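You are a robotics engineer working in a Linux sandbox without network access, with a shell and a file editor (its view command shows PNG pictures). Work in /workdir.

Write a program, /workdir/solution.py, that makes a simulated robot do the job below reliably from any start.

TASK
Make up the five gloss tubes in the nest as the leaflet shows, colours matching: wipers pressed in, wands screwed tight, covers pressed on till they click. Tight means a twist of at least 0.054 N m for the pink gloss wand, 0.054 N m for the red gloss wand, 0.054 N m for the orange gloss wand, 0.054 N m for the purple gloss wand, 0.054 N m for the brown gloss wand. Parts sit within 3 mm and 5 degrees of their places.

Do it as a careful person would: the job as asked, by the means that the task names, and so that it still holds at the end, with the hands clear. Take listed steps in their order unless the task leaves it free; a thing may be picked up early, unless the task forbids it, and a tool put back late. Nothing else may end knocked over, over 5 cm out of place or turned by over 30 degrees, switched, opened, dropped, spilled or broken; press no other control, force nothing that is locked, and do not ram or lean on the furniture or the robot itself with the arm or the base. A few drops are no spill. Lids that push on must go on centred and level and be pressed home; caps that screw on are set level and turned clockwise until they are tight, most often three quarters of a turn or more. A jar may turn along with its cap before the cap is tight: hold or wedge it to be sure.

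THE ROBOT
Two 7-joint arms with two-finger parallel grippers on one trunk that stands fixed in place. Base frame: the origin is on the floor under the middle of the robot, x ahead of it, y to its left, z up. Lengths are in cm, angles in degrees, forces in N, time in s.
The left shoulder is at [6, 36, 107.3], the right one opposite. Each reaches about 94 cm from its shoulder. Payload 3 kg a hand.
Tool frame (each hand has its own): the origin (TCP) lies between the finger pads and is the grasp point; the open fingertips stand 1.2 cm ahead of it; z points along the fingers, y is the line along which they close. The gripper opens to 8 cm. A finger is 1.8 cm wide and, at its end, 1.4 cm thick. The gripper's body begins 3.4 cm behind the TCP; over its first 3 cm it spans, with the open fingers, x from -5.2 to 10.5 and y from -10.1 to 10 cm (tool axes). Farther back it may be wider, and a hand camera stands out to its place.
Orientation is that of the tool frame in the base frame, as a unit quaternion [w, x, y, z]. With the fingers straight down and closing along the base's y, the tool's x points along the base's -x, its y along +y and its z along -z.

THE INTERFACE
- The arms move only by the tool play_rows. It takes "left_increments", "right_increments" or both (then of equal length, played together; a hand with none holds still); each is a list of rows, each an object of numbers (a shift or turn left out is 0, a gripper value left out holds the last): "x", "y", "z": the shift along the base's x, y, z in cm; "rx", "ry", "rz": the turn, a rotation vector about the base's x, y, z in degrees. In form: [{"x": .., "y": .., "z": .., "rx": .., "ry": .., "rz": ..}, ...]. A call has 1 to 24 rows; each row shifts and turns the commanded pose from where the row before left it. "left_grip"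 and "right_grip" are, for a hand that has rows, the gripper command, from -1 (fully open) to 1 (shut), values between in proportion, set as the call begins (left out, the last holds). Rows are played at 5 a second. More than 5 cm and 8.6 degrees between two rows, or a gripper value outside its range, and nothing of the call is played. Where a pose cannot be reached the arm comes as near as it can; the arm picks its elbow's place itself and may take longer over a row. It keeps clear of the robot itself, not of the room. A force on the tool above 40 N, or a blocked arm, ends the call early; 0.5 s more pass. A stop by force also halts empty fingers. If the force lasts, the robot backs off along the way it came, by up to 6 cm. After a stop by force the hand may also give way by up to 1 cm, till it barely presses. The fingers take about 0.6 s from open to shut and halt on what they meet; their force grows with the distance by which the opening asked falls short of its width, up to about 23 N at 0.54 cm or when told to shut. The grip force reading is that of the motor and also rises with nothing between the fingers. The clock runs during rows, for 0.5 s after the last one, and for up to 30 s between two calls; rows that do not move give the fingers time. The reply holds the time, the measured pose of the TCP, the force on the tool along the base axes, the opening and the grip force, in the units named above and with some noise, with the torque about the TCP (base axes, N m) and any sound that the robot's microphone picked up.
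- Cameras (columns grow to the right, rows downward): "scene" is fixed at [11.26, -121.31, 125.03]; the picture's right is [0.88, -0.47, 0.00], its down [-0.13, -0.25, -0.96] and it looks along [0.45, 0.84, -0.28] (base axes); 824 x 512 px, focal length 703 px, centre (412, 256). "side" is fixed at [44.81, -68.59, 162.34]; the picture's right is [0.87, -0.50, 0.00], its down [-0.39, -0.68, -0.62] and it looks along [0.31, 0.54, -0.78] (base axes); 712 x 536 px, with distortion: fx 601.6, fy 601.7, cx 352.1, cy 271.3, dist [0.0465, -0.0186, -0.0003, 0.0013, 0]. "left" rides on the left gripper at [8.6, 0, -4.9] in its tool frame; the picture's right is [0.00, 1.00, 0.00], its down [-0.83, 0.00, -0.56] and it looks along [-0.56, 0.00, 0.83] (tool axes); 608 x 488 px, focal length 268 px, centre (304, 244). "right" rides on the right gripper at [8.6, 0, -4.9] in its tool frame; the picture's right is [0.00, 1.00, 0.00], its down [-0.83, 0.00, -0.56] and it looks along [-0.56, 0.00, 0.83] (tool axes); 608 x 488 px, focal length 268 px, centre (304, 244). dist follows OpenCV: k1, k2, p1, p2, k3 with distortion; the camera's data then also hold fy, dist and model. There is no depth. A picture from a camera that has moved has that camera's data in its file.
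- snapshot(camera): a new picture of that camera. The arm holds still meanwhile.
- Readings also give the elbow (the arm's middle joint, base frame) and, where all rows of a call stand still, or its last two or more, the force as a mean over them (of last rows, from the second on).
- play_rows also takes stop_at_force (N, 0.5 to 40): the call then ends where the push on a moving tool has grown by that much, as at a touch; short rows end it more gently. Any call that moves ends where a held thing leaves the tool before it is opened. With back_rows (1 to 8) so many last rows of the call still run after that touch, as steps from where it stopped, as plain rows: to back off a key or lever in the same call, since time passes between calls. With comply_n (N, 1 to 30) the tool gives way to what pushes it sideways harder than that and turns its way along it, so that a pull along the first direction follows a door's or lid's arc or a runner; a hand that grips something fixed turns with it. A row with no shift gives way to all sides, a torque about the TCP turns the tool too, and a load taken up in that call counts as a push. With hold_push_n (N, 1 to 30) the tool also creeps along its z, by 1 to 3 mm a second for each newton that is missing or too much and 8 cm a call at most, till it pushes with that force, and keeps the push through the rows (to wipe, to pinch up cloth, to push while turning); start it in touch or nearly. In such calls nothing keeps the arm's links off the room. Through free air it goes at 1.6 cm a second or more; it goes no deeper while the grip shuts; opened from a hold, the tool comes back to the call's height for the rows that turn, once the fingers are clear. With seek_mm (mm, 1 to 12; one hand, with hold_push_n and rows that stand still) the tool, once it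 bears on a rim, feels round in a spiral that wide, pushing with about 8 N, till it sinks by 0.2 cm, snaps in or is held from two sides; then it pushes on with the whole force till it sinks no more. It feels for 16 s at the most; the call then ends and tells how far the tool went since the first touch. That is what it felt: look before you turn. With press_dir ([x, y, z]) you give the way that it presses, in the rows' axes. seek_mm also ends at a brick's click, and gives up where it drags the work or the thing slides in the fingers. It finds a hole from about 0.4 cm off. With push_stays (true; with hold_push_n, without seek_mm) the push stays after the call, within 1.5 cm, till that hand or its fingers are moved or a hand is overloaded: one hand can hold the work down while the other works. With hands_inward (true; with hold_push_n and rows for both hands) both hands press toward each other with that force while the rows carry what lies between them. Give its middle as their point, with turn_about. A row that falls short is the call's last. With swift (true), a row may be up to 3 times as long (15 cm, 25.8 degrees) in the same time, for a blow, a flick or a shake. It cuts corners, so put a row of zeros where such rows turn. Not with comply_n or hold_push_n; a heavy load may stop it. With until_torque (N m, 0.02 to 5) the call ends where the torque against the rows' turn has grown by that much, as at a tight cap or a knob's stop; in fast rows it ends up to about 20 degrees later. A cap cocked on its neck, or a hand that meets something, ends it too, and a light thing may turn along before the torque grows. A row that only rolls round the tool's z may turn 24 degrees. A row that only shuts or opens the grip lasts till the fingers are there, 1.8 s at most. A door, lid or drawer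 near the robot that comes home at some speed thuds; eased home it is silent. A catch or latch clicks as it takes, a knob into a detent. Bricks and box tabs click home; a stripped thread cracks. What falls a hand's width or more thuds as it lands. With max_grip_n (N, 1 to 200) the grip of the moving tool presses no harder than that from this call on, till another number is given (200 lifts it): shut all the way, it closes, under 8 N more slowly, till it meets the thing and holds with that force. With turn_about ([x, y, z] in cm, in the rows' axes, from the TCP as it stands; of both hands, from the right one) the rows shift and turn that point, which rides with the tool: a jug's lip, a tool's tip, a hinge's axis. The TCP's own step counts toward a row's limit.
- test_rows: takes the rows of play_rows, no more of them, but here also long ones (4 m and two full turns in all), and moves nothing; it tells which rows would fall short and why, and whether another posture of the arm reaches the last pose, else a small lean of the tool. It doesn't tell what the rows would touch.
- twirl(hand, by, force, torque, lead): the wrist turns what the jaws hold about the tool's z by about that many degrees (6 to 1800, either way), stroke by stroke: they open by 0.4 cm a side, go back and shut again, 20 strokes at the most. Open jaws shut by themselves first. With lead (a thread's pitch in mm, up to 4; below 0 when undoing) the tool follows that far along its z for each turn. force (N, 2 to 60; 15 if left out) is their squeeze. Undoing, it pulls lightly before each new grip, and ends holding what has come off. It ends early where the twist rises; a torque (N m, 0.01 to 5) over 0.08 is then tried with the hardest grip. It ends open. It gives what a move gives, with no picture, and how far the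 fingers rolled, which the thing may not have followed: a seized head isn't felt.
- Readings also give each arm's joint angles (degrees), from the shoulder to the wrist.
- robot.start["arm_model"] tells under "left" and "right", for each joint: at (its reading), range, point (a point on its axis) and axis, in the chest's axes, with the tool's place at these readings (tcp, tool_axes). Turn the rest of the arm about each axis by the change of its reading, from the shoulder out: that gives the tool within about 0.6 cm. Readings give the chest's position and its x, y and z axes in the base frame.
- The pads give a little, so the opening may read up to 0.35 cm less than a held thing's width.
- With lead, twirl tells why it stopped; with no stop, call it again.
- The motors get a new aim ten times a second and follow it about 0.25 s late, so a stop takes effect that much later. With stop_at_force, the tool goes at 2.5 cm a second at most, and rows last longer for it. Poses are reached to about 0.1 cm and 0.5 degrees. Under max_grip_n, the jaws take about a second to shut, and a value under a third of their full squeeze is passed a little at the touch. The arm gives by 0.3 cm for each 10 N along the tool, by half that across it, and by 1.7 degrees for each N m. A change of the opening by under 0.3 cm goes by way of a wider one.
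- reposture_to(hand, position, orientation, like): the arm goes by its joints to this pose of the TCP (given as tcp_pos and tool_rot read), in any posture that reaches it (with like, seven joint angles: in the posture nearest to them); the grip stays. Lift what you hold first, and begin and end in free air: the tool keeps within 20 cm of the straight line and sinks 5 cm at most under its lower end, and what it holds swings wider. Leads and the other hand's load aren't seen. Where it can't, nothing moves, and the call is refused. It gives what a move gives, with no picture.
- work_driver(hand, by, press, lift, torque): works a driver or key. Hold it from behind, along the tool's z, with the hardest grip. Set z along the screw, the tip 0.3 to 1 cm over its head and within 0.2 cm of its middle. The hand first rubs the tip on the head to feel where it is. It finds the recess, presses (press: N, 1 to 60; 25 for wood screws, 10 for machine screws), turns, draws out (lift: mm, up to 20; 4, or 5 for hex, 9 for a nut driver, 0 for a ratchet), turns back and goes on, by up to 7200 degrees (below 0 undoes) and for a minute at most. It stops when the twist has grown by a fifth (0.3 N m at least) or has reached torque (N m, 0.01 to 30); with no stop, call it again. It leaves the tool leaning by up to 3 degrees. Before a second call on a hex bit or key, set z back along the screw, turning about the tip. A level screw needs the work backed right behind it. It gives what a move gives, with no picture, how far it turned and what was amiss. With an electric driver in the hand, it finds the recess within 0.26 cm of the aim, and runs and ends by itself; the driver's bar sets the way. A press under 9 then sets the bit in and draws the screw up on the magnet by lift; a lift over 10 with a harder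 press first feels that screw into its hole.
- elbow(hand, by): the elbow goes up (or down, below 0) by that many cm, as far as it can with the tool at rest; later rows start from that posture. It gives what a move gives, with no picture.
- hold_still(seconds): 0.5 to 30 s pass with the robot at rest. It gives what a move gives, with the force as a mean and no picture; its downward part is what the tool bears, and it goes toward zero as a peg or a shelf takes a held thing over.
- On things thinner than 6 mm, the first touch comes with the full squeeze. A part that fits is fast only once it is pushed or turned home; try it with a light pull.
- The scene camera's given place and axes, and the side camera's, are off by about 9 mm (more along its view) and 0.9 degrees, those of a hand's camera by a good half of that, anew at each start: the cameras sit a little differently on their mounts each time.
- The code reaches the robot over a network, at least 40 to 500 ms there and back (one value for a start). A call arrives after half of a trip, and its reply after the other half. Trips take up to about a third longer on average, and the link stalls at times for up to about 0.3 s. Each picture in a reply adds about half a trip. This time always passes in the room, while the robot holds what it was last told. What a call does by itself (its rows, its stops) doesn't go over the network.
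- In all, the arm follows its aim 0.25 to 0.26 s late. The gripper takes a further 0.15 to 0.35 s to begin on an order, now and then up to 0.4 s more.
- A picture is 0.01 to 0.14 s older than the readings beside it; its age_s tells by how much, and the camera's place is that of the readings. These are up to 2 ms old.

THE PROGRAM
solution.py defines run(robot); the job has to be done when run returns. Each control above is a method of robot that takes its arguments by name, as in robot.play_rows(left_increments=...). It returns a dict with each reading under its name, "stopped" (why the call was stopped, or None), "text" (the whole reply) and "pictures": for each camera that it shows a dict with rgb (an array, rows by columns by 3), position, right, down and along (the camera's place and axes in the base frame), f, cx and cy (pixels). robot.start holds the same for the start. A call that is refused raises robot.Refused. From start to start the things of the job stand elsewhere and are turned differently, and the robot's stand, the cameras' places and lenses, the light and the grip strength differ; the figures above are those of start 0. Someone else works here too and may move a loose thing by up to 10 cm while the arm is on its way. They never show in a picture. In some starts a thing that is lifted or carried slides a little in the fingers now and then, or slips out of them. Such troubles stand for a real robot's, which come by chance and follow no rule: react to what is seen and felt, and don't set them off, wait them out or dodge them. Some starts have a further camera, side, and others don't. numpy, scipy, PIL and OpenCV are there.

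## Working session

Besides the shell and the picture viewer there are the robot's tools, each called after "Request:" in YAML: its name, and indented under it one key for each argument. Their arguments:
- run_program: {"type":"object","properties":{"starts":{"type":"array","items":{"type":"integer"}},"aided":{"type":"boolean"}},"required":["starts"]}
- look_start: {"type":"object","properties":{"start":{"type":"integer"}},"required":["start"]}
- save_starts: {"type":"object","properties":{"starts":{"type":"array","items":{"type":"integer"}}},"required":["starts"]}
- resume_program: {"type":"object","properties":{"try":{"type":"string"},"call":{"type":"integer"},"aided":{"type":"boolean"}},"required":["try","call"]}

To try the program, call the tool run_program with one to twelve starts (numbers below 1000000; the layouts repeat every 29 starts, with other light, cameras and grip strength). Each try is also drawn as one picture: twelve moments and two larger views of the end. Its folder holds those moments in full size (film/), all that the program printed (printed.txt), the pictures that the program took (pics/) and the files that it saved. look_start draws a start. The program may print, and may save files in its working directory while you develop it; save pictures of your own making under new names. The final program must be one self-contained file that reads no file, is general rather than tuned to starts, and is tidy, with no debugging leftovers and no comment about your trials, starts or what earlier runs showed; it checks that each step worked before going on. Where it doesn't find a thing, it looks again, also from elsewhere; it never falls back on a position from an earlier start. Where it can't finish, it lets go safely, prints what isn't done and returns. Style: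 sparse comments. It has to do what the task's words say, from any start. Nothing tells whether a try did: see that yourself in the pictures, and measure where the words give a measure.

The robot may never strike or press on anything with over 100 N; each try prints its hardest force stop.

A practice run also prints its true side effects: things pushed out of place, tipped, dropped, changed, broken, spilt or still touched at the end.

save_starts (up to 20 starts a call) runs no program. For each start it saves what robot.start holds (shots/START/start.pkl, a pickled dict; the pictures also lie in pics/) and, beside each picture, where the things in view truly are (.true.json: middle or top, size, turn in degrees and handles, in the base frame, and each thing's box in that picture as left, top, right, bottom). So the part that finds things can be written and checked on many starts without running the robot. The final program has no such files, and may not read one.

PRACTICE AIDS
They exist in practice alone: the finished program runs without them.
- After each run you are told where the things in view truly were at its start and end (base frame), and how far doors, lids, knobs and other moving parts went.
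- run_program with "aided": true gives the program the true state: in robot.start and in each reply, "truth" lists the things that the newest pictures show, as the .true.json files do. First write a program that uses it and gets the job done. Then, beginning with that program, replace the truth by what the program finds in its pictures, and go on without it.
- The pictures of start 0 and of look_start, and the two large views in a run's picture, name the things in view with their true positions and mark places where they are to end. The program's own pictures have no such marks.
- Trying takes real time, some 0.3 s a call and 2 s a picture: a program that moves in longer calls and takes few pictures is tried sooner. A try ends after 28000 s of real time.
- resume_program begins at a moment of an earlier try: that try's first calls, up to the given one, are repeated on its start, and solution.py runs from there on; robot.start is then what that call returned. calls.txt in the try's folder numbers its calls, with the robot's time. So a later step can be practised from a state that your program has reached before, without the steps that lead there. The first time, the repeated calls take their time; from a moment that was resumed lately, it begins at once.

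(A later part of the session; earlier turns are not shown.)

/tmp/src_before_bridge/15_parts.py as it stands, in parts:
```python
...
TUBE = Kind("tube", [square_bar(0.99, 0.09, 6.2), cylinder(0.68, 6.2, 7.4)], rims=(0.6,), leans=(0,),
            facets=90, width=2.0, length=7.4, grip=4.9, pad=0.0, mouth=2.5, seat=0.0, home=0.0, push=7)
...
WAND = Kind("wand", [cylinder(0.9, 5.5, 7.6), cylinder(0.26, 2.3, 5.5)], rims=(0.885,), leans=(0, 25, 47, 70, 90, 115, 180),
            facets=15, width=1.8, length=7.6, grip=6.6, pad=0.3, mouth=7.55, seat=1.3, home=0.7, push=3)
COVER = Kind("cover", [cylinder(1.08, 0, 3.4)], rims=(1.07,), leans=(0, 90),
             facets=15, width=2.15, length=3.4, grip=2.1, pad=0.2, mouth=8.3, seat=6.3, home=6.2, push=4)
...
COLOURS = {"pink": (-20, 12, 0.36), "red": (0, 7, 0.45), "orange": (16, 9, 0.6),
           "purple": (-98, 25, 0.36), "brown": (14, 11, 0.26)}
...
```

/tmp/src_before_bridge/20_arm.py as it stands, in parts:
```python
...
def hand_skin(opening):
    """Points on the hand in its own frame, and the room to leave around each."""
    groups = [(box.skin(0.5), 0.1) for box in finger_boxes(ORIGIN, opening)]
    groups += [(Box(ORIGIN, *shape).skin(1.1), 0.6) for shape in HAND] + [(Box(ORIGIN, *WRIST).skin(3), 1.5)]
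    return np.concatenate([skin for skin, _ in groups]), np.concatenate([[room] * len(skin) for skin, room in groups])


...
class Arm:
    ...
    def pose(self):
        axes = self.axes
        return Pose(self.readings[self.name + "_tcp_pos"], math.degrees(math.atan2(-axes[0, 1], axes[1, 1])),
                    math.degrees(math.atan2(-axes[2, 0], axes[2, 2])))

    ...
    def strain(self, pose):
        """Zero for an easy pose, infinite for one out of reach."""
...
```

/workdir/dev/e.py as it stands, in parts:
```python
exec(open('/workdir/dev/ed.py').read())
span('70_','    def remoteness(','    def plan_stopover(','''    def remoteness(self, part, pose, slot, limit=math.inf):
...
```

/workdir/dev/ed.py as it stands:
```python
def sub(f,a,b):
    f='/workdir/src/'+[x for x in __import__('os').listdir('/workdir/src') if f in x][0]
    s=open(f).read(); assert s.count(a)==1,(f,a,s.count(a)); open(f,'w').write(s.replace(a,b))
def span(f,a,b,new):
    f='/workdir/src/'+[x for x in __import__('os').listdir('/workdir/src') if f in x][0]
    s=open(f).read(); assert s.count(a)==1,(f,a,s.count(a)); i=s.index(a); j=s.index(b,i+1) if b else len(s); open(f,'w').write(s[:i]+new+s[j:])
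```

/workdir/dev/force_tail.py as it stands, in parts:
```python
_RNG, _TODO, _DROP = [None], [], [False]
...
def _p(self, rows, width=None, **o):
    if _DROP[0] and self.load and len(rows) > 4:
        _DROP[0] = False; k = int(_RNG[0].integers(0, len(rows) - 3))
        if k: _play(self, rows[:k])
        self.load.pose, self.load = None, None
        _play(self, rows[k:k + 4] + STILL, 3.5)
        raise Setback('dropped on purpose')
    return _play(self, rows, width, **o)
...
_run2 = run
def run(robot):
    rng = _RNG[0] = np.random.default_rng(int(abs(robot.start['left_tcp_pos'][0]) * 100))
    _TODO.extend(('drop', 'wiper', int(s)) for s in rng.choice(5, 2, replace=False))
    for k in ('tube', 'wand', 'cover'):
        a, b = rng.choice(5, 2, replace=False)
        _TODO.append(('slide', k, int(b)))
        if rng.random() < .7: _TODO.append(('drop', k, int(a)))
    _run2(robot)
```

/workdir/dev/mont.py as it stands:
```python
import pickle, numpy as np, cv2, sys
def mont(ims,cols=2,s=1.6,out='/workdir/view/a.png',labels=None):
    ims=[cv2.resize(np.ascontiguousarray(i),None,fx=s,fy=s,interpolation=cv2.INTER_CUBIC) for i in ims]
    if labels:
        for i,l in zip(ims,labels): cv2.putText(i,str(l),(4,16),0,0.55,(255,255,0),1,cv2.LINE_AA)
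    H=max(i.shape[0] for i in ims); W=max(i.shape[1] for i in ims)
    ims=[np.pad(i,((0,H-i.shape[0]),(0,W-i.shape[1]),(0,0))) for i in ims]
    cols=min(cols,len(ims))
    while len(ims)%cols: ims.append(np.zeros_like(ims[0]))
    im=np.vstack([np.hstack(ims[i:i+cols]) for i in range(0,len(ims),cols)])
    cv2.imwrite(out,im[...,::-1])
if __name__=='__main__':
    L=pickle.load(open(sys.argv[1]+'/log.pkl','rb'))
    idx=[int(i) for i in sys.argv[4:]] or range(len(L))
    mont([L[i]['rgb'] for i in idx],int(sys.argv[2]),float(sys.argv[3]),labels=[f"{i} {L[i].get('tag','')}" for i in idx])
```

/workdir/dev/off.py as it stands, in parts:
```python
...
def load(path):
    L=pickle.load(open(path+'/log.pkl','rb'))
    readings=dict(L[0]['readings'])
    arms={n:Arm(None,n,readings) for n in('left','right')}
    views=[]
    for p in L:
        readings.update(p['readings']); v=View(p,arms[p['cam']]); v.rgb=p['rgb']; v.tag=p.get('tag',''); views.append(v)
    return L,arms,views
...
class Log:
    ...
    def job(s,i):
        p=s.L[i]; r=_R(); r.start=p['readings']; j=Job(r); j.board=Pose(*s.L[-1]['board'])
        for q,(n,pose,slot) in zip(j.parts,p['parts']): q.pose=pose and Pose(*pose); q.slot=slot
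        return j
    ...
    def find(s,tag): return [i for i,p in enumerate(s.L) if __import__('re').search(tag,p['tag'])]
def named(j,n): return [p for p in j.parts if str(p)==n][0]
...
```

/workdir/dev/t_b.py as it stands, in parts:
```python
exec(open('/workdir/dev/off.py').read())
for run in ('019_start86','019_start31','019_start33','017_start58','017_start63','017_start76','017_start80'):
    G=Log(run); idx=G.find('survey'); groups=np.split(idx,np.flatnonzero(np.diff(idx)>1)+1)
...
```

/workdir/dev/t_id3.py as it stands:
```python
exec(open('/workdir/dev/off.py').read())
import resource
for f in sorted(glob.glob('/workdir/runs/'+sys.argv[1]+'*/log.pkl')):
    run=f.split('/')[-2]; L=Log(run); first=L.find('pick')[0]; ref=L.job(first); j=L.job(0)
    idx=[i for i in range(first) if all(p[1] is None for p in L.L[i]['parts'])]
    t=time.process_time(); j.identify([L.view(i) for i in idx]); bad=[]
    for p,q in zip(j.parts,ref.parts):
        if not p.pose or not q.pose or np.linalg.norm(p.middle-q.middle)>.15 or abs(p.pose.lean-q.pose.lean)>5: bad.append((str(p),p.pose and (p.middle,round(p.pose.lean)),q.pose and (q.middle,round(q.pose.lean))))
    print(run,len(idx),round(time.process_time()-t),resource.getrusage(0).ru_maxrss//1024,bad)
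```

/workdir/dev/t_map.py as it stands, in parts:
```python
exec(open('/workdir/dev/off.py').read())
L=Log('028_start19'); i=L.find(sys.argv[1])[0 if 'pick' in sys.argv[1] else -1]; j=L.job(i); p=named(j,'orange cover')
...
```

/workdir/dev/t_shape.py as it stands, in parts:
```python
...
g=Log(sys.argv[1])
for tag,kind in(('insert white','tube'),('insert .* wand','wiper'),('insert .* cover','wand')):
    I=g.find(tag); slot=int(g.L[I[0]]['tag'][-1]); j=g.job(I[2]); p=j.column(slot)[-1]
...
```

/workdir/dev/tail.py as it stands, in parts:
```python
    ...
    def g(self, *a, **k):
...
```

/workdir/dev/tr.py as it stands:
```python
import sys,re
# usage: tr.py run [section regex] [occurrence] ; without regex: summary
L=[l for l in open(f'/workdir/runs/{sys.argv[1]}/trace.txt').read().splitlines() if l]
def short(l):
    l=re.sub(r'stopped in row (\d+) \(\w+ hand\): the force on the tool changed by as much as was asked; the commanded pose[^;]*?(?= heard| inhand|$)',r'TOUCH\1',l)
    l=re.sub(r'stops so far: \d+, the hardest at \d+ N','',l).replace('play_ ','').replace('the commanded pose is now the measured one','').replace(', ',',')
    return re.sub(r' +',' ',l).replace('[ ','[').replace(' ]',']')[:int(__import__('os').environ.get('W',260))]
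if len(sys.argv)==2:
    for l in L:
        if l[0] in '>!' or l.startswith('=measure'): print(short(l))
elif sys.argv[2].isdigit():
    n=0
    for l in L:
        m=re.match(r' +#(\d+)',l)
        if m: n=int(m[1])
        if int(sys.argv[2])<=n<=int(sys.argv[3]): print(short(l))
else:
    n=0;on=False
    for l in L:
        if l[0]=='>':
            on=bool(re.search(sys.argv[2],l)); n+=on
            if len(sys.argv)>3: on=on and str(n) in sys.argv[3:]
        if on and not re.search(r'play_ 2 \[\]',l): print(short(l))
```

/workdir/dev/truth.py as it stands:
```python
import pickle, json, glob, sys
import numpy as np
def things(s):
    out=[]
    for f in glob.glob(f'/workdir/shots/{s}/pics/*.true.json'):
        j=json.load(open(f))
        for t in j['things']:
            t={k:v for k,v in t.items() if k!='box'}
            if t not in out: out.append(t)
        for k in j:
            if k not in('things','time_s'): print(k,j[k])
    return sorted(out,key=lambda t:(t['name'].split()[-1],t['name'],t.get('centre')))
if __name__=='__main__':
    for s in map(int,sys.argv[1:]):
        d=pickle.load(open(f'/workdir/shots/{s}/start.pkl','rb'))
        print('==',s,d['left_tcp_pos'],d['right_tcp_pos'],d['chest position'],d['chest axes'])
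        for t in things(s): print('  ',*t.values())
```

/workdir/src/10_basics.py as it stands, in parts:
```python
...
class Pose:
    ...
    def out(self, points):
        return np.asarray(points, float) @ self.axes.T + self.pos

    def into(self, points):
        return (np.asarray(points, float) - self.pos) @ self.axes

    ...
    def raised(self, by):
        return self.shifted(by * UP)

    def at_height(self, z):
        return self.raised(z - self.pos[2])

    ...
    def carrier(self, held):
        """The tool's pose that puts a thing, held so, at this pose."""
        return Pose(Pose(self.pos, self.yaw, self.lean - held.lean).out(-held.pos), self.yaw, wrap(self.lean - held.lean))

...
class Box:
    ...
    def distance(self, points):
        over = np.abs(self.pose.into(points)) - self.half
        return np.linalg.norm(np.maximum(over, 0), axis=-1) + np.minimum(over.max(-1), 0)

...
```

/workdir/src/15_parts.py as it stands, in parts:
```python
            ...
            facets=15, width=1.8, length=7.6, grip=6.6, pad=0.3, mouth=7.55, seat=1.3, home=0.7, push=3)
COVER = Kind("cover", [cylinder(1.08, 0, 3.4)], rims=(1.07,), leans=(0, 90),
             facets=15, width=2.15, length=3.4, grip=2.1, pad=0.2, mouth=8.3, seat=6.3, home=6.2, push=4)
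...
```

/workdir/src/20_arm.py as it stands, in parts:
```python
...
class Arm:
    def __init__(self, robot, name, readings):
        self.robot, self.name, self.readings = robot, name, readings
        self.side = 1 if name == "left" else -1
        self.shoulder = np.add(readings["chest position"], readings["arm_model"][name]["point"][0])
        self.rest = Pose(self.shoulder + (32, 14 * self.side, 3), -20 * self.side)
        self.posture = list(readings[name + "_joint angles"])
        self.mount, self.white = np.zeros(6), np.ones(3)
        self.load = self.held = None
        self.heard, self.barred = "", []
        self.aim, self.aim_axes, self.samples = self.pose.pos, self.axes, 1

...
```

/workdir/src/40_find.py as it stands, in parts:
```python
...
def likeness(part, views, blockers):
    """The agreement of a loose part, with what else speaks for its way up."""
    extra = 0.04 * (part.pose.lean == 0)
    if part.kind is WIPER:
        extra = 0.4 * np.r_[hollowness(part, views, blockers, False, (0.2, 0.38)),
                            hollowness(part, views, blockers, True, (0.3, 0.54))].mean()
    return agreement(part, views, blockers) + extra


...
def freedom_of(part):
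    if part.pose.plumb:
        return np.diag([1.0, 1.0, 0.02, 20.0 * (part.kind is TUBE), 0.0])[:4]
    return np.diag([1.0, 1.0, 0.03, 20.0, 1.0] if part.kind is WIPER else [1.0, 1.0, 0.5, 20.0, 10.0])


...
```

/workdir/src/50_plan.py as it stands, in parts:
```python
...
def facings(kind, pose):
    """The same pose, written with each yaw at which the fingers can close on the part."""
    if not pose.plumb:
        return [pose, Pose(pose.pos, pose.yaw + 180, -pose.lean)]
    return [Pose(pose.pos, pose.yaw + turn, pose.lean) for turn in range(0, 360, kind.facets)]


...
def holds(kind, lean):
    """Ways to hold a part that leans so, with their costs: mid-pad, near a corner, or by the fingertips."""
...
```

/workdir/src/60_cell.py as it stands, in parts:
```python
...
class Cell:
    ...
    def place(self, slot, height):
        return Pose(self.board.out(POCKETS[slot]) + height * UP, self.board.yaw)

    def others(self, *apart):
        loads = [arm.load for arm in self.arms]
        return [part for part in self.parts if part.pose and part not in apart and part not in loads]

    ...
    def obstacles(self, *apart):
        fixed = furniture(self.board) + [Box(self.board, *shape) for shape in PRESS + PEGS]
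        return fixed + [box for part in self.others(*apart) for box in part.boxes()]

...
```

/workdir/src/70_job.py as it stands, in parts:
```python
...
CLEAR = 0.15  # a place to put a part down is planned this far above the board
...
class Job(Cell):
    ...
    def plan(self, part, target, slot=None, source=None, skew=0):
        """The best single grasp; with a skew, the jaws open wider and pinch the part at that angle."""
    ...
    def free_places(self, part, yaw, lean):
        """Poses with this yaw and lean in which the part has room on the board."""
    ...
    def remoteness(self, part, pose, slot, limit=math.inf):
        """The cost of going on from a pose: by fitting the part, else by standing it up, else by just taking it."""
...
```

```bash
cd /workdir && cat > /tmp/t9.py <<'EOF'
exec(open('/workdir/dev/off.py').read())
C=np.array([pickle.load(open(f'/workdir/shots/{s}/start.pkl','rb'))['chest position'] for s in range(29)]); print(C.min(0),C.max(0))
for run in('030_start87','017_start58'):
    L=Log(run); i=L.find('pick pink cover')[0]; j=L.job(i); p=named(j,'pink cover'); a=j.arms[1]
    print(run,a.shoulder,p.pose.pos,p.pose.yaw,p.pose.lean,j.board.pos)
    obs=j.obstacles(p)
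    for f in facings(COVER,p.pose):
        for c,h in holds(COVER,f.lean):
            t=f.carrier(h); s=max(a.strain(t.at_height(z)) for z in np.linspace(t.pos[2],j.ceiling+4.4,3))
            if s<99 and abs(t.lean)<40:
                skin,room=hand_skin(3.05); g=[(b.distance(t.out(skin))-room) for b in obs]; k=np.argmin([x.min() for x in g])
                print('  ',round(t.yaw),round(t.lean),c,round(s,1),k,g[k].min().round(2),skin[g[k].argmin()])
EOF
python /tmp/t9.py
```

```text
[ -0.02  -0.01 107.28] [  0.02   0.02 107.31]
030_start87 [  6.  -36.  107.3] [ 88.45 -42.3   76.1 ] 4.455334392273262 93.56664116731915 [ 70.46 -10.98  75.86]
   4 -20 0.8 1.9 0 -0.06 [-0.9  -2.97 -1.2 ]
   4 -28 0 1.3 1 -0.89 [-9.5 -1.6  4.4]
   4 -28 0.8 1.0 1 -0.95 [-10.5  -1.6   4.4]
   4 -28 0.8 1.3 1 -0.78 [-10.5  -1.6   4.4]
   4 -36 0 0.8 0 -2.05 [-10.5  -1.6   4.4]
   4 -36 0.8 0.5 0 -1.92 [-10.5  -1.6   4.4]
   4 -36 0.8 0.7 0 -1.45 [-10.5  -1.6   4.4]
   184 20 0.8 2.9 0 -0.06 [ 0.9  -2.97 -1.2 ]
   184 28 0 2.3 0 -0.4 [ 0.9  -2.97 -1.2 ]
   184 28 0.8 2.3 0 0.18 [ 0.9  -2.97 -1.2 ]
   184 28 0.8 2.0 0 -0.19 [ 0.9  -2.97 -1.2 ]
   184 36 0 1.8 3 -1.52 [ 6. -9. 11.]
   184 36 0.8 1.7 3 -1.26 [ 6. -9. 11.]
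   184 36 0.8 1.5 3 -1.48 [ 6. -9. 11.]
017_start58 [  5.99 -35.99 107.3 ] [ 88.45 -42.26  75.98] 3.7483957284192537 91.00051631331824 [ 70.48 -10.95  75.83]
   4 -20 0.8 1.9 0 -0.05 [-0.9  -2.97 -1.2 ]
   4 -28 0 1.3 1 -0.89 [-9.5 -1.6  4.4]
   4 -28 0.8 1.0 1 -0.95 [-10.5  -1.6   4.4]
   4 -28 0.8 1.3 1 -0.77 [-10.5  -1.6   4.4]
   4 -36 0 0.8 0 -2.04 [-10.5  -1.6   4.4]
   4 -36 0.8 0.5 0 -1.91 [-10.5  -1.6   4.4]
   4 -36 0.8 0.7 0 -1.44 [-10.5  -1.6   4.4]
   184 20 0.8 2.9 0 -0.05 [ 0.9  -2.97 -1.2 ]
   184 28 0 2.3 0 -0.39 [ 0.9  -2.97 -1.2 ]
   184 28 0.8 2.3 0 0.19 [ 0.9  -2.97 -1.2 ]
   184 28 0.8 2.0 0 -0.18 [ 0.9  -2.97 -1.2 ]
   184 36 0 1.8 3 -1.66 [ 6. -9. 11.]
   184 36 0.8 1.7 3 -1.26 [ 6. -9. 11.]
   184 36 0.8 1.5 3 -1.62 [ 6. -9. 11.]
```

```bash
cd /workdir && grep -A4 -m1 'plan_stopover pink cover' runs/030_start87/trace.txt | cut -c1-200; cat > /tmp/t10.py <<'EOF'
exec(open('/workdir/dev/off.py').read())
for run in('030_start87',):
  L=Log(run)
  for i in (L.find('insert .* wand')[-1],L.find('pick pink cover')[0]):
    j=L.job(i); p=named(j,'pink cover'); a=j.arms[1]
    for q in j.parts:
        if q.kind is WAND: q.slot=list(COLOURS).index(q.colour); q.pose=j.place(q.slot,.7)
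    print(p.pose.pos,p.pose.lean,j.plan(p,p.pose) and 1,j.remoteness(p,p.pose,0),[(str(q),j.board.into(q.middle)) for q in j.others() if q.slot is None])
    for h in range(0,360,45):
        print(h,[(tuple(j.board.into(s.out(COVER.middle))[:2].round().astype(int).tolist()),round(j.remoteness(p,s.raised(-CLEAR),0,100)),bool(j.plan(p,s))) for s in j.free_places(p,j.board.yaw+h,90)])
EOF
python /tmp/t10.py
```

```text
>plan_stopover pink cover 0 0 
!choose 0: no hand can get at it
   #657 t1375.5 l play_ 3 [] [ 38.07  50.43 109.67] -20.0 0.3 F[0.0, -0.2, -0.8] T0.0 o0.0 
   #658 t1376.7 r play_ 3 [] [72.46 -1.01 87.96] 66.4 0.1 F[-0.3, -0.6, 0.1] T-0.01 o0.0 
>search  
[ 88.45 -42.3   76.1 ] 93.56664116731915 1 115.57524654371497 [('pink cover', array([ 19.66, -31.2 ,   0.13])), ('red cover', array([12.7 ,  0.1 ,  1.69])), ('orange cover', array([ -5.11, -25.29,   1.69])), ('purple cover', array([ -4.7 , -34.68,   1.69])), ('brown cover', array([  2.5 , -25.58,   1.69]))]
0 [((-11, 4), 150, True), ((-11, -8), 150, True), ((-11, 8), 150, True), ((12, -4), 150, False), ((12, -14), 150, False), ((12, 14), 150, False)]
45 [((-11, 4), 150, False), ((-11, -8), 150, False), ((-11, 8), 150, True), ((10, 4), 150, False), ((12, -11), 150, False), ((12, 11), 150, False)]
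90 [((-11, 4), 150, False), ((-11, -8), 150, False), ((-11, 8), 150, False), ((12, -11), 150, False), ((12, 11), 150, False)]
135 [((-11, 4), 12, False), ((-11, -8), 12, False), ((-11, 8), 12, False), ((10, -4), 150, False), ((12, -11), 150, False), ((12, 11), 150, False)]
180 [((-11, 4), 11, False), ((-11, -8), 11, False), ((-11, 8), 11, False), ((12, -4), 150, False), ((12, -14), 150, False), ((12, 14), 150, False)]
225 [((-11, 4), 11, False), ((-11, -8), 150, False), ((-11, 8), 11, False), ((10, 4), 150, False), ((12, -11), 150, False), ((12, 11), 150, False)]
270 [((-11, 4), 150, False), ((-11, -8), 150, False), ((-11, 8), 150, False), ((12, -11), 150, False), ((12, 11), 150, False)]
315 [((-11, 4), 150, True), ((-11, -8), 150, True), ((-11, 8), 150, True), ((10, -4), 150, False), ((12, -11), 150, False), ((12, 11), 150, False)]
[ 88.45 -42.3   76.1 ] 93.56664116731915 1 115.57524654371497 [('pink cover', array([ 19.66, -31.2 ,   0.13]))]
0 [((-11, 4), 150, True), ((-11, -8), 150, True), ((-11, 8), 150, True), ((12, 4), 150, False), ((12, -14), 150, False), ((12, 14), 150, False)]
45 [((-11, 4), 150, False), ((-11, -8), 150, False), ((-11, 8), 150, True), ((12, 0), 150, False), ((12, -11), 150, False), ((12, 11), 150, False)]
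90 [((-11, 4), 150, False), ((-11, -8), 150, False), ((-11, 8), 150, False), ((12, 4), 150, False), ((12, -11), 150, False), ((12, 11), 150, False)]
135 [((-11, 4), 12, False), ((-11, -8), 12, False), ((-11, 8), 12, False), ((12, 4), 150, False), ((12, -11), 150, False), ((12, 11), 150, False)]
180 [((-11, 4), 11, False), ((-11, -8), 11, False), ((-11, 8), 11, False), ((12, 4), 150, False), ((12, -14), 150, False), ((12, 14), 150, False)]
225 [((-11, 4), 11, False), ((-11, -8), 150, False), ((-11, 8), 11, False), ((12, 0), 150, False), ((12, -11), 150, False), ((12, 11), 150, False)]
270 [((-11, 4), 150, False), ((-11, -8), 150, False), ((-11, 8), 150, False), ((12, 4), 150, False), ((12, -11), 150, False), ((12, 11), 150, False)]
315 [((-11, 4), 150, True), ((-11, -8), 150, True), ((-11, 8), 150, True), ((12, 4), 150, False), ((12, -11), 150, False), ((12, 11), 150, False)]
```

```bash
cd /workdir && cat > /tmp/e8.py <<'EOF'
exec(open('/workdir/dev/ed.py').read())
sub('40_','''    if part.pose.plumb:
        return np.diag([1.0, 1.0, 0.02, 20.0 * (part.kind is TUBE), 0.0])[:4]''','''    if part.pose.plumb or part.kind is COVER and abs(part.pose.lean) == 90:
        return np.diag([1.0, 1.0, 0.02, 20.0 * (part.kind is TUBE or not part.pose.plumb), 0.0])[:4]''')
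sub('40_','extra = 0.04 * (part.pose.lean == 0)','extra = 0.04 * (part.pose.lean in (0, 90))')
sub('15_','leans=(0, 90),','leans=(0, 90, 95),')
EOF
python /tmp/e8.py; W=190 python dev/tr.py 030_start41 | grep -E 'brown tube'; W=190 python dev/tr.py 030_start41 294 322 | grep -v pic; grep '^= brown tube' runs/030_start41/trace.txt
```

```text
>pick brown tube left skew 0 cost 0.1 from [48.62 13.21 80.72] 320 0 to [57.5 -11.03 81.53] 270 0
=measure brown tube True agree 0.86 at [48.64 13.22 75.82] 47.7 0.0 moved [0.02 0.02 -0.] -2.2 err [0.04 0.02 -0.08]
!pick brown tube: it slipped out of the fingers
>plan_stopover brown tube 4 0 
>plan_stopover brown tube 4 20 
>plan_stopover brown tube 4 -20 
>plan_stopover brown tube 4 40 
>pick brown tube right skew 40 cost 3.3 from [42.69 16.17 77.49] 379 0 to [42.4 2.72 77.62] 400 0
=measure brown tube True agree 0.91 at [47.63 14.56 76.81] 159.2 89.4 moved [-0.01 0. -0.04] 0.0 err [-0.03 -0.02 -0.05]
!MOVED #298 brown tube [44.2,15.9,76.9] 90 -> [44.8,16.9,76.9] 90
>pick brown tube left skew 0 cost 16.9 from [42.9 3.31 77.54] -140 54 to [56.79 -11.03 81.82] -0 -36
=measure brown tube True agree 0.92 at [46.97 6.59 76.78] -140.6 89.7 moved [0.08 -0.04 -0.03] -0.3 err [0.12 -0.06 -0.1]
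>insert brown tube 4 left skew 0 cost 16.9 from [42.9 3.31 77.54] -140 54 to [56.79 -11.03 81.82] -0 -36
>press brown tube 8 
=measure brown tube True agree 0.91 at [47.63 14.56 76.81] 159.2 89.4 moved [-0.01 0. -0.04] 0.0 err [-0.03 -0.02 -0.05]
 #295 t540.8 r 3 [] [42.63 16.26 86.39] 19.1 0.6 F[-0.1,0.2,0.1] T0.03 o4.98 
 #296 t545.3 r 18 [5] [42.69 16.28 78.05] 19.1 0.7 F[-0.1,-0.1,-0.2] T0.0 o4.98 
 #297 t547.0 r 4 [5] [42.71 16.29 77.54] 19.1 0.6 F[-0.5,-0.2,-0.4] T0.02 o4.98 
!MOVED #298 brown tube [44.2,15.9,76.9] 90 -> [44.8,16.9,76.9] 90
 #298 t551.4 r 6 [7,1.0] [42.7 16.31 77.57] 19.1 0.6 F[-1.2,-1.4,2.4] T-0.03 o2.06 
 #299 t553.5 r 6 [10] [42.7 16.31 77.57] 19.1 0.6 F[-1.0,-1.4,3.5] T-0.05 o2.06 
 #300 t555.8 r 7 [] [42.61 16.16 78.64] 18.8 0.7 F[0.6,-3.3,-0.2] T-0.13 o2.03 inhand [0.65 -0.07 -0.] tilt 90
 #301 t558.7 r 10 [] [42.68 16.28 90.2] 19.1 0.6 F[-0.2,-0.5,0.1] T0.0 o1.99 inhand [0.61 0.02 0.03] tilt 89
>put_down 
 #303 t561.4 r 7 [] [49.3 16.32 90.19] 40.1 -0.0 F[0.5,-0.4,-1.5] T0.0 o1.99 inhand [0.65 -0.04 0.02] tilt 90
 #306 t564.7 r 8 [] [42.44 2.82 90.16] 40.1 -0.1 F[0.1,-0.8,-0.6] T-0.02 o1.99 inhand [0.62 -0.01 0.05] tilt 90
 #308 t571.1 r 24 [4] [42.43 2.79 80.5] 40.1 -0.0 F[-0.6,-0.4,-0.6] T0.01 o1.99 inhand [0.65 0. 0.01] tilt 90
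 #309 t572.8 r 4 [4] [42.43 2.82 79.38] 40.1 -0.0 F[-0.1,0.0,0.0] T-0.01 o1.99 inhand [0.63 -0.02 0.03] tilt 90
 #310 t577.5 r 24 [2.5] [42.4 2.9 77.58] 40.1 -0.0 F[-0.2,-0.2,-0.5] T0.0 o1.99 TOUCH19 inhand [0.59 0.04 0.03] tilt 90
 #311 t579.8 r 6 [200,0.275] [42.39 2.9 77.58] 40.1 -0.0 F[-1.3,0.5,0.6] T-0.01 o2.85 
 #312 t582.2 r 8 [] [42.44 2.92 86.56] 40.1 -0.0 F[0.6,0.9,-0.1] T-0.01 o2.85 
>search 
>survey 
 #314 t587.3 r 19 [] [37.95 -50.05 110.26] 19.9 -0.0 F[1.2,-0.5,-0.3] T-0.01 o2.85 
 #316 t591.5 l 15 [0.25] [43.72 8.85 102.8] 0.2 -0.2 F[0.7,-0.4,0.2] T-0.04 o2.99 
 #319 t595.2 l 10 [0.25] [47.59 31.06 97.6] -0.0 14.9 F[0.8,0.1,0.5] T0.02 o2.99 
 #322 t599.2 l 11 [0.25] [58.03 18.98 94.78] 49.7 -0.3 F[0.3,0.9,0.9] T0.01 o2.99 
= brown tube [-6.88 14.23 -0.  ] 50 0
= brown tube [-7.86 15.59  1.02] 159 90
= brown tube [-8.61  7.65  0.98] -140 90
```

```bash
cd /workdir && python - <<'EOF'
s=open('dev/force_tail.py').read()
s=s.replace("k = int(_RNG[0].integers(0, len(rows) - 3))","k = int(_RNG[0].integers(0, len(rows) - 3)) * int(_RNG[0].random() < .6)")
i=s.index("    _TODO.extend(('drop', 'wiper'")
s=s[:i]+"""    for k, n in (('wiper', 2), ('wand', 2), ('cover', 1)):
        _TODO.extend(('drop', k, int(s)) for s in rng.choice(5, n, replace=False))
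    _run2(robot)
"""
open('dev/force2_tail.py','w').write(s)
EOF
cat src/*.py dev/tail.py dev/force2_tail.py > solution.py; python -c "import solution"; OMP_NUM_THREADS=1 timeout 300 python dev/t_id3.py 030_start8
```

```text
030_start84 18 49 367 []
030_start87 18 49 385 []
030_start88 18 39 385 []
```

Request:
run_program:
  starts: [116,96,102,105,107,108,109,110]
  aided: true

```text
start 116: the program ran to its end; ended at 2816 s after 1720 calls; force stops 0; side effects: none; picture: runs/031_start116/film.png
truly, at the start (base frame, cm): pink gloss tube middle [64.0, 2.5, 79.6], turned 45.0 degrees; red gloss tube middle [58.9, 27.1, 78.7], turned 9.0 degrees; orange gloss tube middle [52.2, -19.1, 78.7], turned -18.0 degrees; purple gloss tube middle [55.9, -3.7, 79.6], turned -119.0 degrees; brown gloss tube middle [58.2, -12.0, 79.6], turned 124.0 degrees; wiper middle [60.5, 18.5, 77.7], turned 90.0 degrees; pink gloss wand middle [75.5, -32.5, 80.2], turned 90.0 degrees; pink cover middle [90.2, -42.2, 76.1], turned -86.0 degrees; wiper middle [65.5, 18.5, 77.7], turned 90.0 degrees; red gloss wand middle [60.5, -32.5, 80.2], turned 90.0 degrees; red cover middle [83.2, -10.9, 77.6], turned -103.0 degrees; wiper middle [70.5, 18.5, 77.7], turned 90.0 degrees; orange gloss wand middle [80.5, -32.5, 80.2], turned 90.0 degrees; orange cover middle [65.4, -36.3, 77.6], turned -59.0 degrees; wiper middle [75.5, 18.5, 77.7], turned 90.0 degrees; purple gloss wand middle [65.5, -32.5, 80.2], turned 90.0 degrees
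truly, at the end (base frame, cm): pink gloss tube middle [72.5, -0.9, 80.4], turned 0.0 degrees; red gloss tube middle [72.5, -5.9, 80.4], turned -2.0 degrees; orange gloss tube middle [72.5, -10.9, 80.4], turned -1.0 degrees; purple gloss tube middle [72.5, -16.0, 80.4], turned -90.0 degrees; brown gloss tube middle [72.5, -20.9, 80.4], turned 90.0 degrees; wiper middle [72.5, -16.0, 83.7], turned 82.0 degrees; pink gloss wand middle [72.5, -0.9, 81.2], turned 120.0 degrees; pink cover middle [72.5, -0.9, 84.6], turned -74.0 degrees; wiper middle [59.5, -2.9, 76.4], turned 25.0 degrees; red gloss wand middle [72.5, -5.9, 81.2], turned 167.0 degrees; red cover middle [81.4, -11.5, 77.0], turned -176.0 degrees; wiper middle [72.5, -5.9, 83.7], turned 93.0 degrees; orange gloss wand middle [72.5, -10.9, 81.2], turned 149.0 degrees; orange cover middle [72.5, -10.9, 84.6], turned -89.0 degrees; wiper middle [72.5, -0.9, 83.7], turned 91.0 degrees; purple gloss wand middle [72.5, -16.0, 81.2], turned 105.0 degrees
brown wiper: dropped on purpose
orange wiper: dropped on purpose
brown wiper: it would not go in
brown wiper: it slipped out of the fingers
brown wiper: no hand can get at it
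purple wand: dropped on purpose
red cover: dropped on purpose
red cover: no hand can get at it
red cover: no hand can get at it
red cover: no hand can get at it
Not done: red cover, brown wiper, brown wand, brown cover.
fast 43441 cpu 156

start 96: the program ran to its end; ended at 2015 s after 1253 calls; force stops 0; side effects: none; picture: runs/031_start96/film.png
truly, at the start (base frame, cm): pink gloss tube middle [65.4, 27.5, 79.6], turned 177.0 degrees; red gloss tube middle [59.8, 4.9, 79.6], turned 65.0 degrees; orange gloss tube middle [31.8, 30.5, 78.7], turned -3.0 degrees; purple gloss tube middle [43.9, 20.3, 79.6], turned -3.0 degrees; brown gloss tube middle [59.1, 10.3, 79.6], turned -152.0 degrees; wiper middle [40.5, 33.5, 77.7], turned 90.0 degrees; pink gloss wand middle [55.5, -17.5, 80.2], turned 90.0 degrees; pink cover middle [31.1, -27.1, 76.7], turned -180.0 degrees; wiper middle [45.5, 33.5, 77.7], turned 90.0 degrees; red gloss wand middle [40.5, -17.5, 80.2], turned 90.0 degrees; red cover middle [65.1, -35.6, 76.7], turned -79.0 degrees; wiper middle [50.5, 33.5, 77.7], turned 90.0 degrees; orange gloss wand middle [60.5, -17.5, 80.2], turned 90.0 degrees; orange cover middle [54.8, -22.3, 77.6], turned -70.0 degrees; wiper middle [55.5, 33.5, 77.7], turned 90.0 degrees; purple gloss wand middle [45.5, -17.5, 80.2], turned 90.0 degrees
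truly, at the end (base frame, cm): pink gloss tube middle [52.4, 14.0, 80.4], turned 90.0 degrees; red gloss tube middle [52.5, 9.0, 80.4], turned 0.0 degrees; orange gloss tube middle [52.5, 4.0, 80.4], turned -1.0 degrees; purple gloss tube middle [52.5, -1.0, 80.4], turned 0.0 degrees; brown gloss tube middle [52.5, -6.0, 80.4], turned 179.0 degrees; wiper middle [52.5, -6.0, 83.7], turned 83.0 degrees; pink gloss wand middle [55.5, -17.5, 80.2], turned 90.0 degrees; pink cover middle [31.1, -27.1, 76.7], turned -180.0 degrees; wiper middle [52.5, 9.0, 83.7], turned 88.0 degrees; red gloss wand middle [52.5, 9.0, 81.2], turned -163.0 degrees; red cover middle [52.5, 9.0, 84.6], turned -34.0 degrees; wiper middle [49.6, 28.5, 76.4], turned -6.0 degrees; orange gloss wand middle [52.5, 4.0, 81.2], turned -179.0 degrees; orange cover middle [52.5, 4.0, 84.6], turned -57.0 degrees; wiper middle [52.5, -1.0, 83.7], turned 92.0 degrees; purple gloss wand middle [52.5, -1.0, 81.2], turned 120.0 degrees
brown wiper: dropped on purpose
pink wiper: dropped on purpose
pink wiper: no hand can get at it
pink wiper: no hand can get at it
pink wiper: no hand can get at it
orange wand: dropped on purpose
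purple cover: dropped on purpose
Not done: pink wiper, pink wand, pink cover.
fast 14444 cpu 95

start 102: the program ran to its end; ended at 2355 s after 1436 calls; force stops 0; side effects: none; picture: runs/031_start102/film.png
truly, at the start (base frame, cm): pink gloss tube middle [84.5, -11.2, 78.1], turned 178.0 degrees; red gloss tube middle [75.6, 1.4, 79.6], turned -156.0 degrees; orange gloss tube middle [57.3, -12.3, 79.6], turned 179.0 degrees; purple gloss tube middle [68.1, 27.4, 78.7], turned -131.0 degrees; brown gloss tube middle [50.5, -10.7, 79.6], turned -180.0 degrees; wiper middle [55.5, 18.5, 77.7], turned 90.0 degrees; pink gloss wand middle [70.5, -32.5, 80.2], turned 90.0 degrees; pink cover middle [50.9, -29.6, 77.6], turned -130.0 degrees; wiper middle [60.5, 18.5, 77.7], turned 90.0 degrees; red gloss wand middle [55.5, -32.5, 80.2], turned 90.0 degrees; red cover middle [55.8, -25.8, 77.6], turned 139.0 degrees; wiper middle [65.5, 18.5, 77.7], turned 90.0 degrees; orange gloss wand middle [75.5, -32.5, 80.2], turned 90.0 degrees; orange cover middle [67.1, -45.1, 77.6], turned -15.0 degrees; wiper middle [70.5, 18.5, 77.7], turned 90.0 degrees; purple gloss wand middle [60.5, -32.5, 80.2], turned 90.0 degrees
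truly, at the end (base frame, cm): pink gloss tube middle [67.5, -1.0, 80.4], turned 180.0 degrees; red gloss tube middle [67.5, -6.0, 80.4], turned -90.0 degrees; orange gloss tube middle [67.5, -10.9, 80.4], turned -91.0 degrees; purple gloss tube middle [67.5, -16.0, 80.4], turned 90.0 degrees; brown gloss tube middle [67.5, -21.0, 80.4], turned -90.0 degrees; wiper middle [67.5, -21.0, 83.7], turned 45.0 degrees; pink gloss wand middle [67.5, -1.0, 81.2], turned 119.0 degrees; pink cover middle [67.5, -1.0, 84.6], turned 60.0 degrees; wiper middle [67.5, -16.0, 83.7], turned 44.0 degrees; red gloss wand middle [55.5, -32.5, 80.2], turned 90.0 degrees; red cover middle [59.9, -33.2, 77.0], turned -148.0 degrees; wiper middle [67.1, -3.1, 79.7], turned 90.0 degrees; orange gloss wand middle [67.5, -10.9, 81.2], turned 149.0 degrees; orange cover middle [67.5, -10.9, 84.6], turned -15.0 degrees; wiper middle [67.5, -1.0, 83.7], turned 89.0 degrees; purple gloss wand middle [67.5, -16.0, 81.2], turned 105.0 degrees
orange wiper: dropped on purpose
red wiper: dropped on purpose
red wiper: no hand can get at it
red wiper: no hand can get at it
red wiper: no hand can get at it
brown wand: dropped on purpose
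brown wand: no hand can get at it
brown wand: no hand can get at it
brown wand: no hand can get at it
pink cover: dropped on purpose
Not done: red wiper, red wand, red cover, brown wand, brown cover.
fast 41442 cpu 116

start 105: the program ran to its end; ended at 5098 s after 2507 calls; force stops 0; side effects: none; picture: runs/031_start105/film.png
truly, at the start (base frame, cm): pink gloss tube middle [49.6, 26.1, 78.7], turned 67.0 degrees; red gloss tube middle [53.8, 5.7, 79.6], turned 124.0 degrees; orange gloss tube middle [74.5, 0.6, 78.1], turned 90.0 degrees; purple gloss tube middle [41.8, 13.0, 79.6], turned 50.0 degrees; brown gloss tube middle [38.0, 17.0, 78.7], turned 164.0 degrees; wiper middle [45.5, 18.5, 77.7], turned 90.0 degrees; pink gloss wand middle [60.5, -32.5, 80.2], turned 90.0 degrees; pink cover middle [65.2, -45.5, 77.6], turned 82.0 degrees; wiper middle [50.5, 18.5, 77.7], turned 90.0 degrees; red gloss wand middle [45.5, -32.5, 80.2], turned 90.0 degrees; red cover middle [43.4, -52.3, 76.7], turned -87.0 degrees; wiper middle [55.5, 18.5, 77.7], turned 90.0 degrees; orange gloss wand middle [65.5, -32.5, 80.2], turned 90.0 degrees; orange cover middle [45.3, -47.7, 76.1], turned -180.0 degrees; wiper middle [60.5, 18.5, 77.7], turned 90.0 degrees; purple gloss wand middle [50.5, -32.5, 80.2], turned 90.0 degrees
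truly, at the end (base frame, cm): pink gloss tube middle [49.6, 26.1, 78.7], turned 67.0 degrees; red gloss tube middle [53.8, 5.7, 79.6], turned 124.0 degrees; orange gloss tube middle [74.5, 0.6, 78.1], turned 90.0 degrees; purple gloss tube middle [41.8, 13.0, 79.6], turned 50.0 degrees; brown gloss tube middle [38.0, 17.0, 78.7], turned 164.0 degrees; wiper middle [45.5, 18.5, 77.7], turned 90.0 degrees; pink gloss wand middle [60.5, -32.5, 80.2], turned 90.0 degrees; pink cover middle [65.2, -45.5, 77.6], turned 82.0 degrees; wiper middle [50.5, 18.5, 77.7], turned 90.0 degrees; red gloss wand middle [45.5, -32.5, 80.2], turned 90.0 degrees; red cover middle [43.4, -52.3, 76.7], turned -87.0 degrees; wiper middle [55.5, 18.5, 77.7], turned 90.0 degrees; orange gloss wand middle [65.5, -32.5, 80.2], turned 90.0 degrees; orange cover middle [45.3, -47.7, 76.1], turned -180.0 degrees; wiper middle [60.5, 18.5, 77.7], turned 90.0 degrees; purple gloss wand middle [50.5, -32.5, 80.2], turned 90.0 degrees
brown tube: it was not found
purple tube: it was not found
orange tube: it is no longer where it was
red tube: it was not found
pink tube: it is no longer where it was
brown tube: it was not found
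purple tube: it was not found
orange tube: it was not found
red tube: it was not found
pink tube: it is no longer where it was
brown tube: it was not found
purple tube: it was not found
orange tube: it was not found
red tube: it was not found
pink tube: it is no longer where it was
brown tube: it was not found
purple tube: the fingers met something
orange tube: it was not found
red tube: it was not found
pink tube: it is no longer where it was
Not done: pink tube, pink wiper, pink wand, pink cover, red tube, red wiper, red wand, red cover, orange tube, orange wiper, orange wand, orange cover, purple tube, purple wiper, purple wand, purple cover, brown tube, brown wiper, brown wand, brown cover.
fast 00000 cpu 2298

start 107: the program ran to its end; ended at 2388 s after 1459 calls; force stops 0; side effects: none; picture: runs/031_start107/film.png
truly, at the start (base frame, cm): pink gloss tube middle [84.5, -11.3, 78.1], turned -93.0 degrees; red gloss tube middle [58.6, -8.4, 79.6], turned -108.0 degrees; orange gloss tube middle [61.2, 20.4, 78.7], turned -154.0 degrees; purple gloss tube middle [53.9, 21.0, 78.7], turned 165.0 degrees; brown gloss tube middle [48.1, -16.1, 78.7], turned -59.0 degrees; wiper middle [55.5, 13.5, 77.7], turned 90.0 degrees; pink gloss wand middle [70.5, -37.5, 80.2], turned 90.0 degrees; pink cover middle [54.4, -44.2, 77.6], turned 20.0 degrees; wiper middle [60.5, 13.5, 77.7], turned 90.0 degrees; red gloss wand middle [55.5, -37.5, 80.2], turned 90.0 degrees; red cover middle [53.8, -25.6, 77.6], turned 2.0 degrees; wiper middle [65.5, 13.5, 77.7], turned 90.0 degrees; orange gloss wand middle [75.5, -37.5, 80.2], turned 90.0 degrees; orange cover middle [46.9, -24.3, 76.7], turned -167.0 degrees; wiper middle [70.5, 13.5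, 77.7], turned 90.0 degrees; purple gloss wand middle [60.5, -37.5, 80.2], turned 90.0 degrees
truly, at the end (base frame, cm): pink gloss tube middle [67.5, -6.0, 80.4], turned -180.0 degrees; red gloss tube middle [67.5, -11.0, 80.4], turned -91.0 degrees; orange gloss tube middle [67.5, -16.0, 80.4], turned 180.0 degrees; purple gloss tube middle [67.5, -21.0, 80.4], turned 90.0 degrees; brown gloss tube middle [67.5, -26.0, 80.4], turned 0.0 degrees; wiper middle [67.5, -26.0, 83.7], turned 39.0 degrees; pink gloss wand middle [70.5, -37.5, 80.2], turned 90.0 degrees; pink cover middle [54.4, -44.2, 77.6], turned 20.0 degrees; wiper middle [67.5, -21.0, 83.7], turned 44.0 degrees; red gloss wand middle [67.5, -11.0, 81.2], turned 150.0 degrees; red cover middle [67.5, -11.0, 84.6], turned 3.0 degrees; wiper middle [65.3, 2.8, 76.4], turned -50.0 degrees; orange gloss wand middle [75.5, -37.5, 80.2], turned 90.0 degrees; orange cover middle [46.9, -24.3, 76.7], turned -167.0 degrees; wiper middle [67.5, -11.0, 83.7], turned 89.0 degrees; purple gloss wand middle [67.5, -21.0, 81.2], turned 105.0 degrees
orange wiper: dropped on purpose
pink wiper: dropped on purpose
orange wiper: no hand can get at it
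pink wiper: no hand can get at it
orange wiper: no hand can get at it
pink wiper: no hand can get at it
orange wiper: no hand can get at it
pink wiper: no hand can get at it
purple wand: dropped on purpose
red wand: dropped on purpose
red cover: dropped on purpose
Not done: pink wiper, pink wand, pink cover, orange wiper, orange wand, orange cover.
fast 14144 cpu 115

start 108: the program ran to its end; ended at 2442 s after 1570 calls; force stops 1, the hardest at 40 N; side effects: none; picture: runs/031_start108/film.png
truly, at the start (base frame, cm): pink gloss tube middle [69.2, 5.9, 79.6], turned 111.0 degrees; red gloss tube middle [42.4, 6.0, 78.7], turned 23.0 degrees; orange gloss tube middle [54.6, 14.1, 79.6], turned -19.0 degrees; purple gloss tube middle [51.1, 9.1, 79.6], turned 79.0 degrees; brown gloss tube middle [75.3, 22.5, 79.6], turned -129.0 degrees; wiper middle [50.5, 33.5, 77.7], turned 90.0 degrees; pink gloss wand middle [65.5, -17.5, 80.2], turned 90.0 degrees; pink cover middle [74.3, -35.5, 76.7], turned -22.0 degrees; wiper middle [55.5, 33.5, 77.7], turned 90.0 degrees; red gloss wand middle [50.5, -17.5, 80.2], turned 90.0 degrees; red cover middle [46.0, -24.5, 77.6], turned -113.0 degrees; wiper middle [60.5, 33.5, 77.7], turned 90.0 degrees; orange gloss wand middle [70.5, -17.5, 80.2], turned 90.0 degrees; orange cover middle [85.1, -26.3, 76.7], turned 40.0 degrees; wiper middle [65.5, 33.5, 77.7], turned 90.0 degrees; purple gloss wand middle [55.5, -17.5, 80.2], turned 90.0 degrees
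truly, at the end (base frame, cm): pink gloss tube middle [62.5, 14.0, 80.4], turned 178.0 degrees; red gloss tube middle [62.5, 9.0, 80.4], turned 0.0 degrees; orange gloss tube middle [62.5, 4.0, 80.4], turned -1.0 degrees; purple gloss tube middle [62.5, -1.0, 80.4], turned 90.0 degrees; brown gloss tube middle [62.5, -6.0, 80.4], turned 180.0 degrees; wiper middle [62.5, -6.0, 83.7], turned 86.0 degrees; pink gloss wand middle [62.5, 14.0, 81.2], turned 133.0 degrees; pink cover middle [67.6, -8.5, 77.6], turned 2.0 degrees; wiper middle [54.7, 28.3, 76.4], turned -171.0 degrees; red gloss wand middle [62.5, 9.0, 81.2], turned -176.0 degrees; red cover middle [62.5, 9.0, 84.6], turned -52.0 degrees; wiper middle [62.5, 4.0, 83.7], turned 88.0 degrees; orange gloss wand middle [62.5, 4.0, 81.2], turned 164.0 degrees; orange cover middle [62.5, 4.0, 84.6], turned 101.0 degrees; wiper middle [62.5, 9.0, 83.7], turned 93.0 degrees; purple gloss wand middle [55.5, -17.5, 80.2], turned 90.0 degrees
brown wiper: dropped on purpose
purple wiper: dropped on purpose
purple wiper: the fingers did not close on it
purple wiper: no hand can get at it
purple wiper: no hand can get at it
brown wand: dropped on purpose
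red wand: dropped on purpose
brown cover: the fingers did not close on it
pink cover: dropped on purpose
pink cover: no hand can get at it
pink cover: no hand can get at it
pink cover: no hand can get at it
Not done: pink cover, purple wiper, purple wand, purple cover.
fast 34414 cpu 114

start 109: the program ran to its end; ended at 2926 s after 1769 calls; force stops 1, the hardest at 40 N; side effects: none; picture: runs/031_start109/film.png
truly, at the start (base frame, cm): pink gloss tube middle [62.6, 32.5, 79.6], turned -78.0 degrees; red gloss tube middle [52.4, 7.4, 79.6], turned 91.0 degrees; orange gloss tube middle [44.8, -9.4, 79.6], turned 8.0 degrees; purple gloss tube middle [49.3, 15.8, 79.6], turned -50.0 degrees; brown gloss tube middle [75.2, 8.2, 79.6], turned 25.0 degrees; wiper middle [50.5, 28.5, 77.7], turned 90.0 degrees; pink gloss wand middle [65.5, -22.5, 80.2], turned 90.0 degrees; pink cover middle [55.7, -17.7, 77.6], turned -38.0 degrees; wiper middle [55.5, 28.5, 77.7], turned 90.0 degrees; red gloss wand middle [50.5, -22.5, 80.2], turned 90.0 degrees; red cover middle [42.6, -32.7, 76.7], turned 73.0 degrees; wiper middle [60.5, 28.5, 77.7], turned 90.0 degrees; orange gloss wand middle [70.5, -22.5, 80.2], turned 90.0 degrees; orange cover middle [46.3, -4.6, 77.6], turned -164.0 degrees; wiper middle [65.5, 28.5, 77.7], turned 90.0 degrees; purple gloss wand middle [55.5, -22.5, 80.2], turned 90.0 degrees
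truly, at the end (base frame, cm): pink gloss tube middle [62.5, 9.0, 80.4], turned -90.0 degrees; red gloss tube middle [62.5, 4.0, 80.4], turned 90.0 degrees; orange gloss tube middle [62.5, -1.0, 80.4], turned -1.0 degrees; purple gloss tube middle [62.5, -6.0, 80.4], turned -90.0 degrees; brown gloss tube middle [62.5, -11.0, 80.4], turned -91.0 degrees; wiper middle [62.5, -11.0, 83.7], turned 88.0 degrees; pink gloss wand middle [65.5, -22.5, 80.2], turned 90.0 degrees; pink cover middle [55.7, -17.7, 77.6], turned -38.0 degrees; wiper middle [49.3, 6.6, 76.4], turned 132.0 degrees; red gloss wand middle [62.5, 4.0, 81.2], turned 166.0 degrees; red cover middle [62.5, 4.0, 84.6], turned 149.0 degrees; wiper middle [62.5, -1.0, 83.7], turned 85.0 degrees; orange gloss wand middle [62.5, -1.0, 81.2], turned 164.0 degrees; orange cover middle [62.5, -1.0, 84.6], turned -150.0 degrees; wiper middle [62.5, 4.0, 83.7], turned 90.0 degrees; purple gloss wand middle [62.5, -6.0, 81.2], turned 119.0 degrees
purple wiper: dropped on purpose
pink wiper: dropped on purpose
pink wiper: it would not go in
pink wiper: the fingers did not close on it
pink wiper: it would not go in
brown wand: dropped on purpose
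orange cover: dropped on purpose
Not done: pink wiper, pink wand, pink cover.
fast 14444 cpu 195

start 110: the program ran to its end; ended at 2196 s after 1312 calls; force stops 0; side effects: none; picture: runs/031_start110/film.png
truly, at the start (base frame, cm): pink gloss tube middle [79.6, 9.9, 79.6], turned -159.0 degrees; red gloss tube middle [49.7, 26.9, 79.6], turned -94.0 degrees; orange gloss tube middle [56.3, 2.6, 79.6], turned 149.0 degrees; purple gloss tube middle [58.1, 8.3, 79.6], turned 143.0 degrees; brown gloss tube middle [82.7, 21.2, 78.7], turned -177.0 degrees; wiper middle [55.5, 28.5, 77.7], turned 90.0 degrees; pink gloss wand middle [70.5, -22.5, 80.2], turned 90.0 degrees; pink cover middle [78.5, -11.3, 77.6], turned -80.0 degrees; wiper middle [60.5, 28.5, 77.7], turned 90.0 degrees; red gloss wand middle [55.5, -22.5, 80.2], turned 90.0 degrees; red cover middle [74.4, -6.4, 77.6], turned -9.0 degrees; wiper middle [65.5, 28.5, 77.7], turned 90.0 degrees; orange gloss wand middle [75.5, -22.5, 80.2], turned 90.0 degrees; orange cover middle [59.1, -28.5, 77.6], turned -170.0 degrees; wiper middle [70.5, 28.5, 77.7], turned 90.0 degrees; purple gloss wand middle [60.5, -22.5, 80.2], turned 90.0 degrees
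truly, at the end (base frame, cm): pink gloss tube middle [82.7, 4.4, 76.6], turned 0.0 degrees; red gloss tube middle [67.5, 4.0, 80.4], turned -91.0 degrees; orange gloss tube middle [67.5, -1.0, 80.4], turned 179.0 degrees; purple gloss tube middle [67.5, -6.0, 80.4], turned 179.0 degrees; brown gloss tube middle [67.5, -11.0, 80.4], turned 90.0 degrees; wiper middle [58.8, 23.3, 76.4], turned -133.0 degrees; pink gloss wand middle [70.5, -22.5, 80.2], turned 90.0 degrees; pink cover middle [78.5, -11.3, 77.6], turned -80.0 degrees; wiper middle [67.5, -6.0, 83.7], turned 114.0 degrees; red gloss wand middle [67.5, 4.0, 81.2], turned 165.0 degrees; red cover middle [67.5, 4.0, 84.6], turned -117.0 degrees; orange gloss wand middle [67.5, -1.0, 81.2], turned 172.0 degrees; orange cover middle [67.5, -1.0, 84.6], turned -94.0 degrees; purple gloss wand middle [67.5, -6.0, 81.2], turned 106.0 degrees; purple cover middle [67.5, -6.0, 84.6], turned 135.0 degrees; brown gloss wand middle [67.5, -11.0, 81.2], turned 105.0 degrees
pink tube: it slipped out of the fingers
pink tube: no hand can get at it
pink tube: no hand can get at it
pink tube: no hand can get at it
brown wiper: dropped on purpose
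purple wand: dropped on purpose
red wand: dropped on purpose
purple cover: dropped on purpose
Not done: pink tube, pink wiper, pink wand, pink cover.
fast 04444 cpu 93
```

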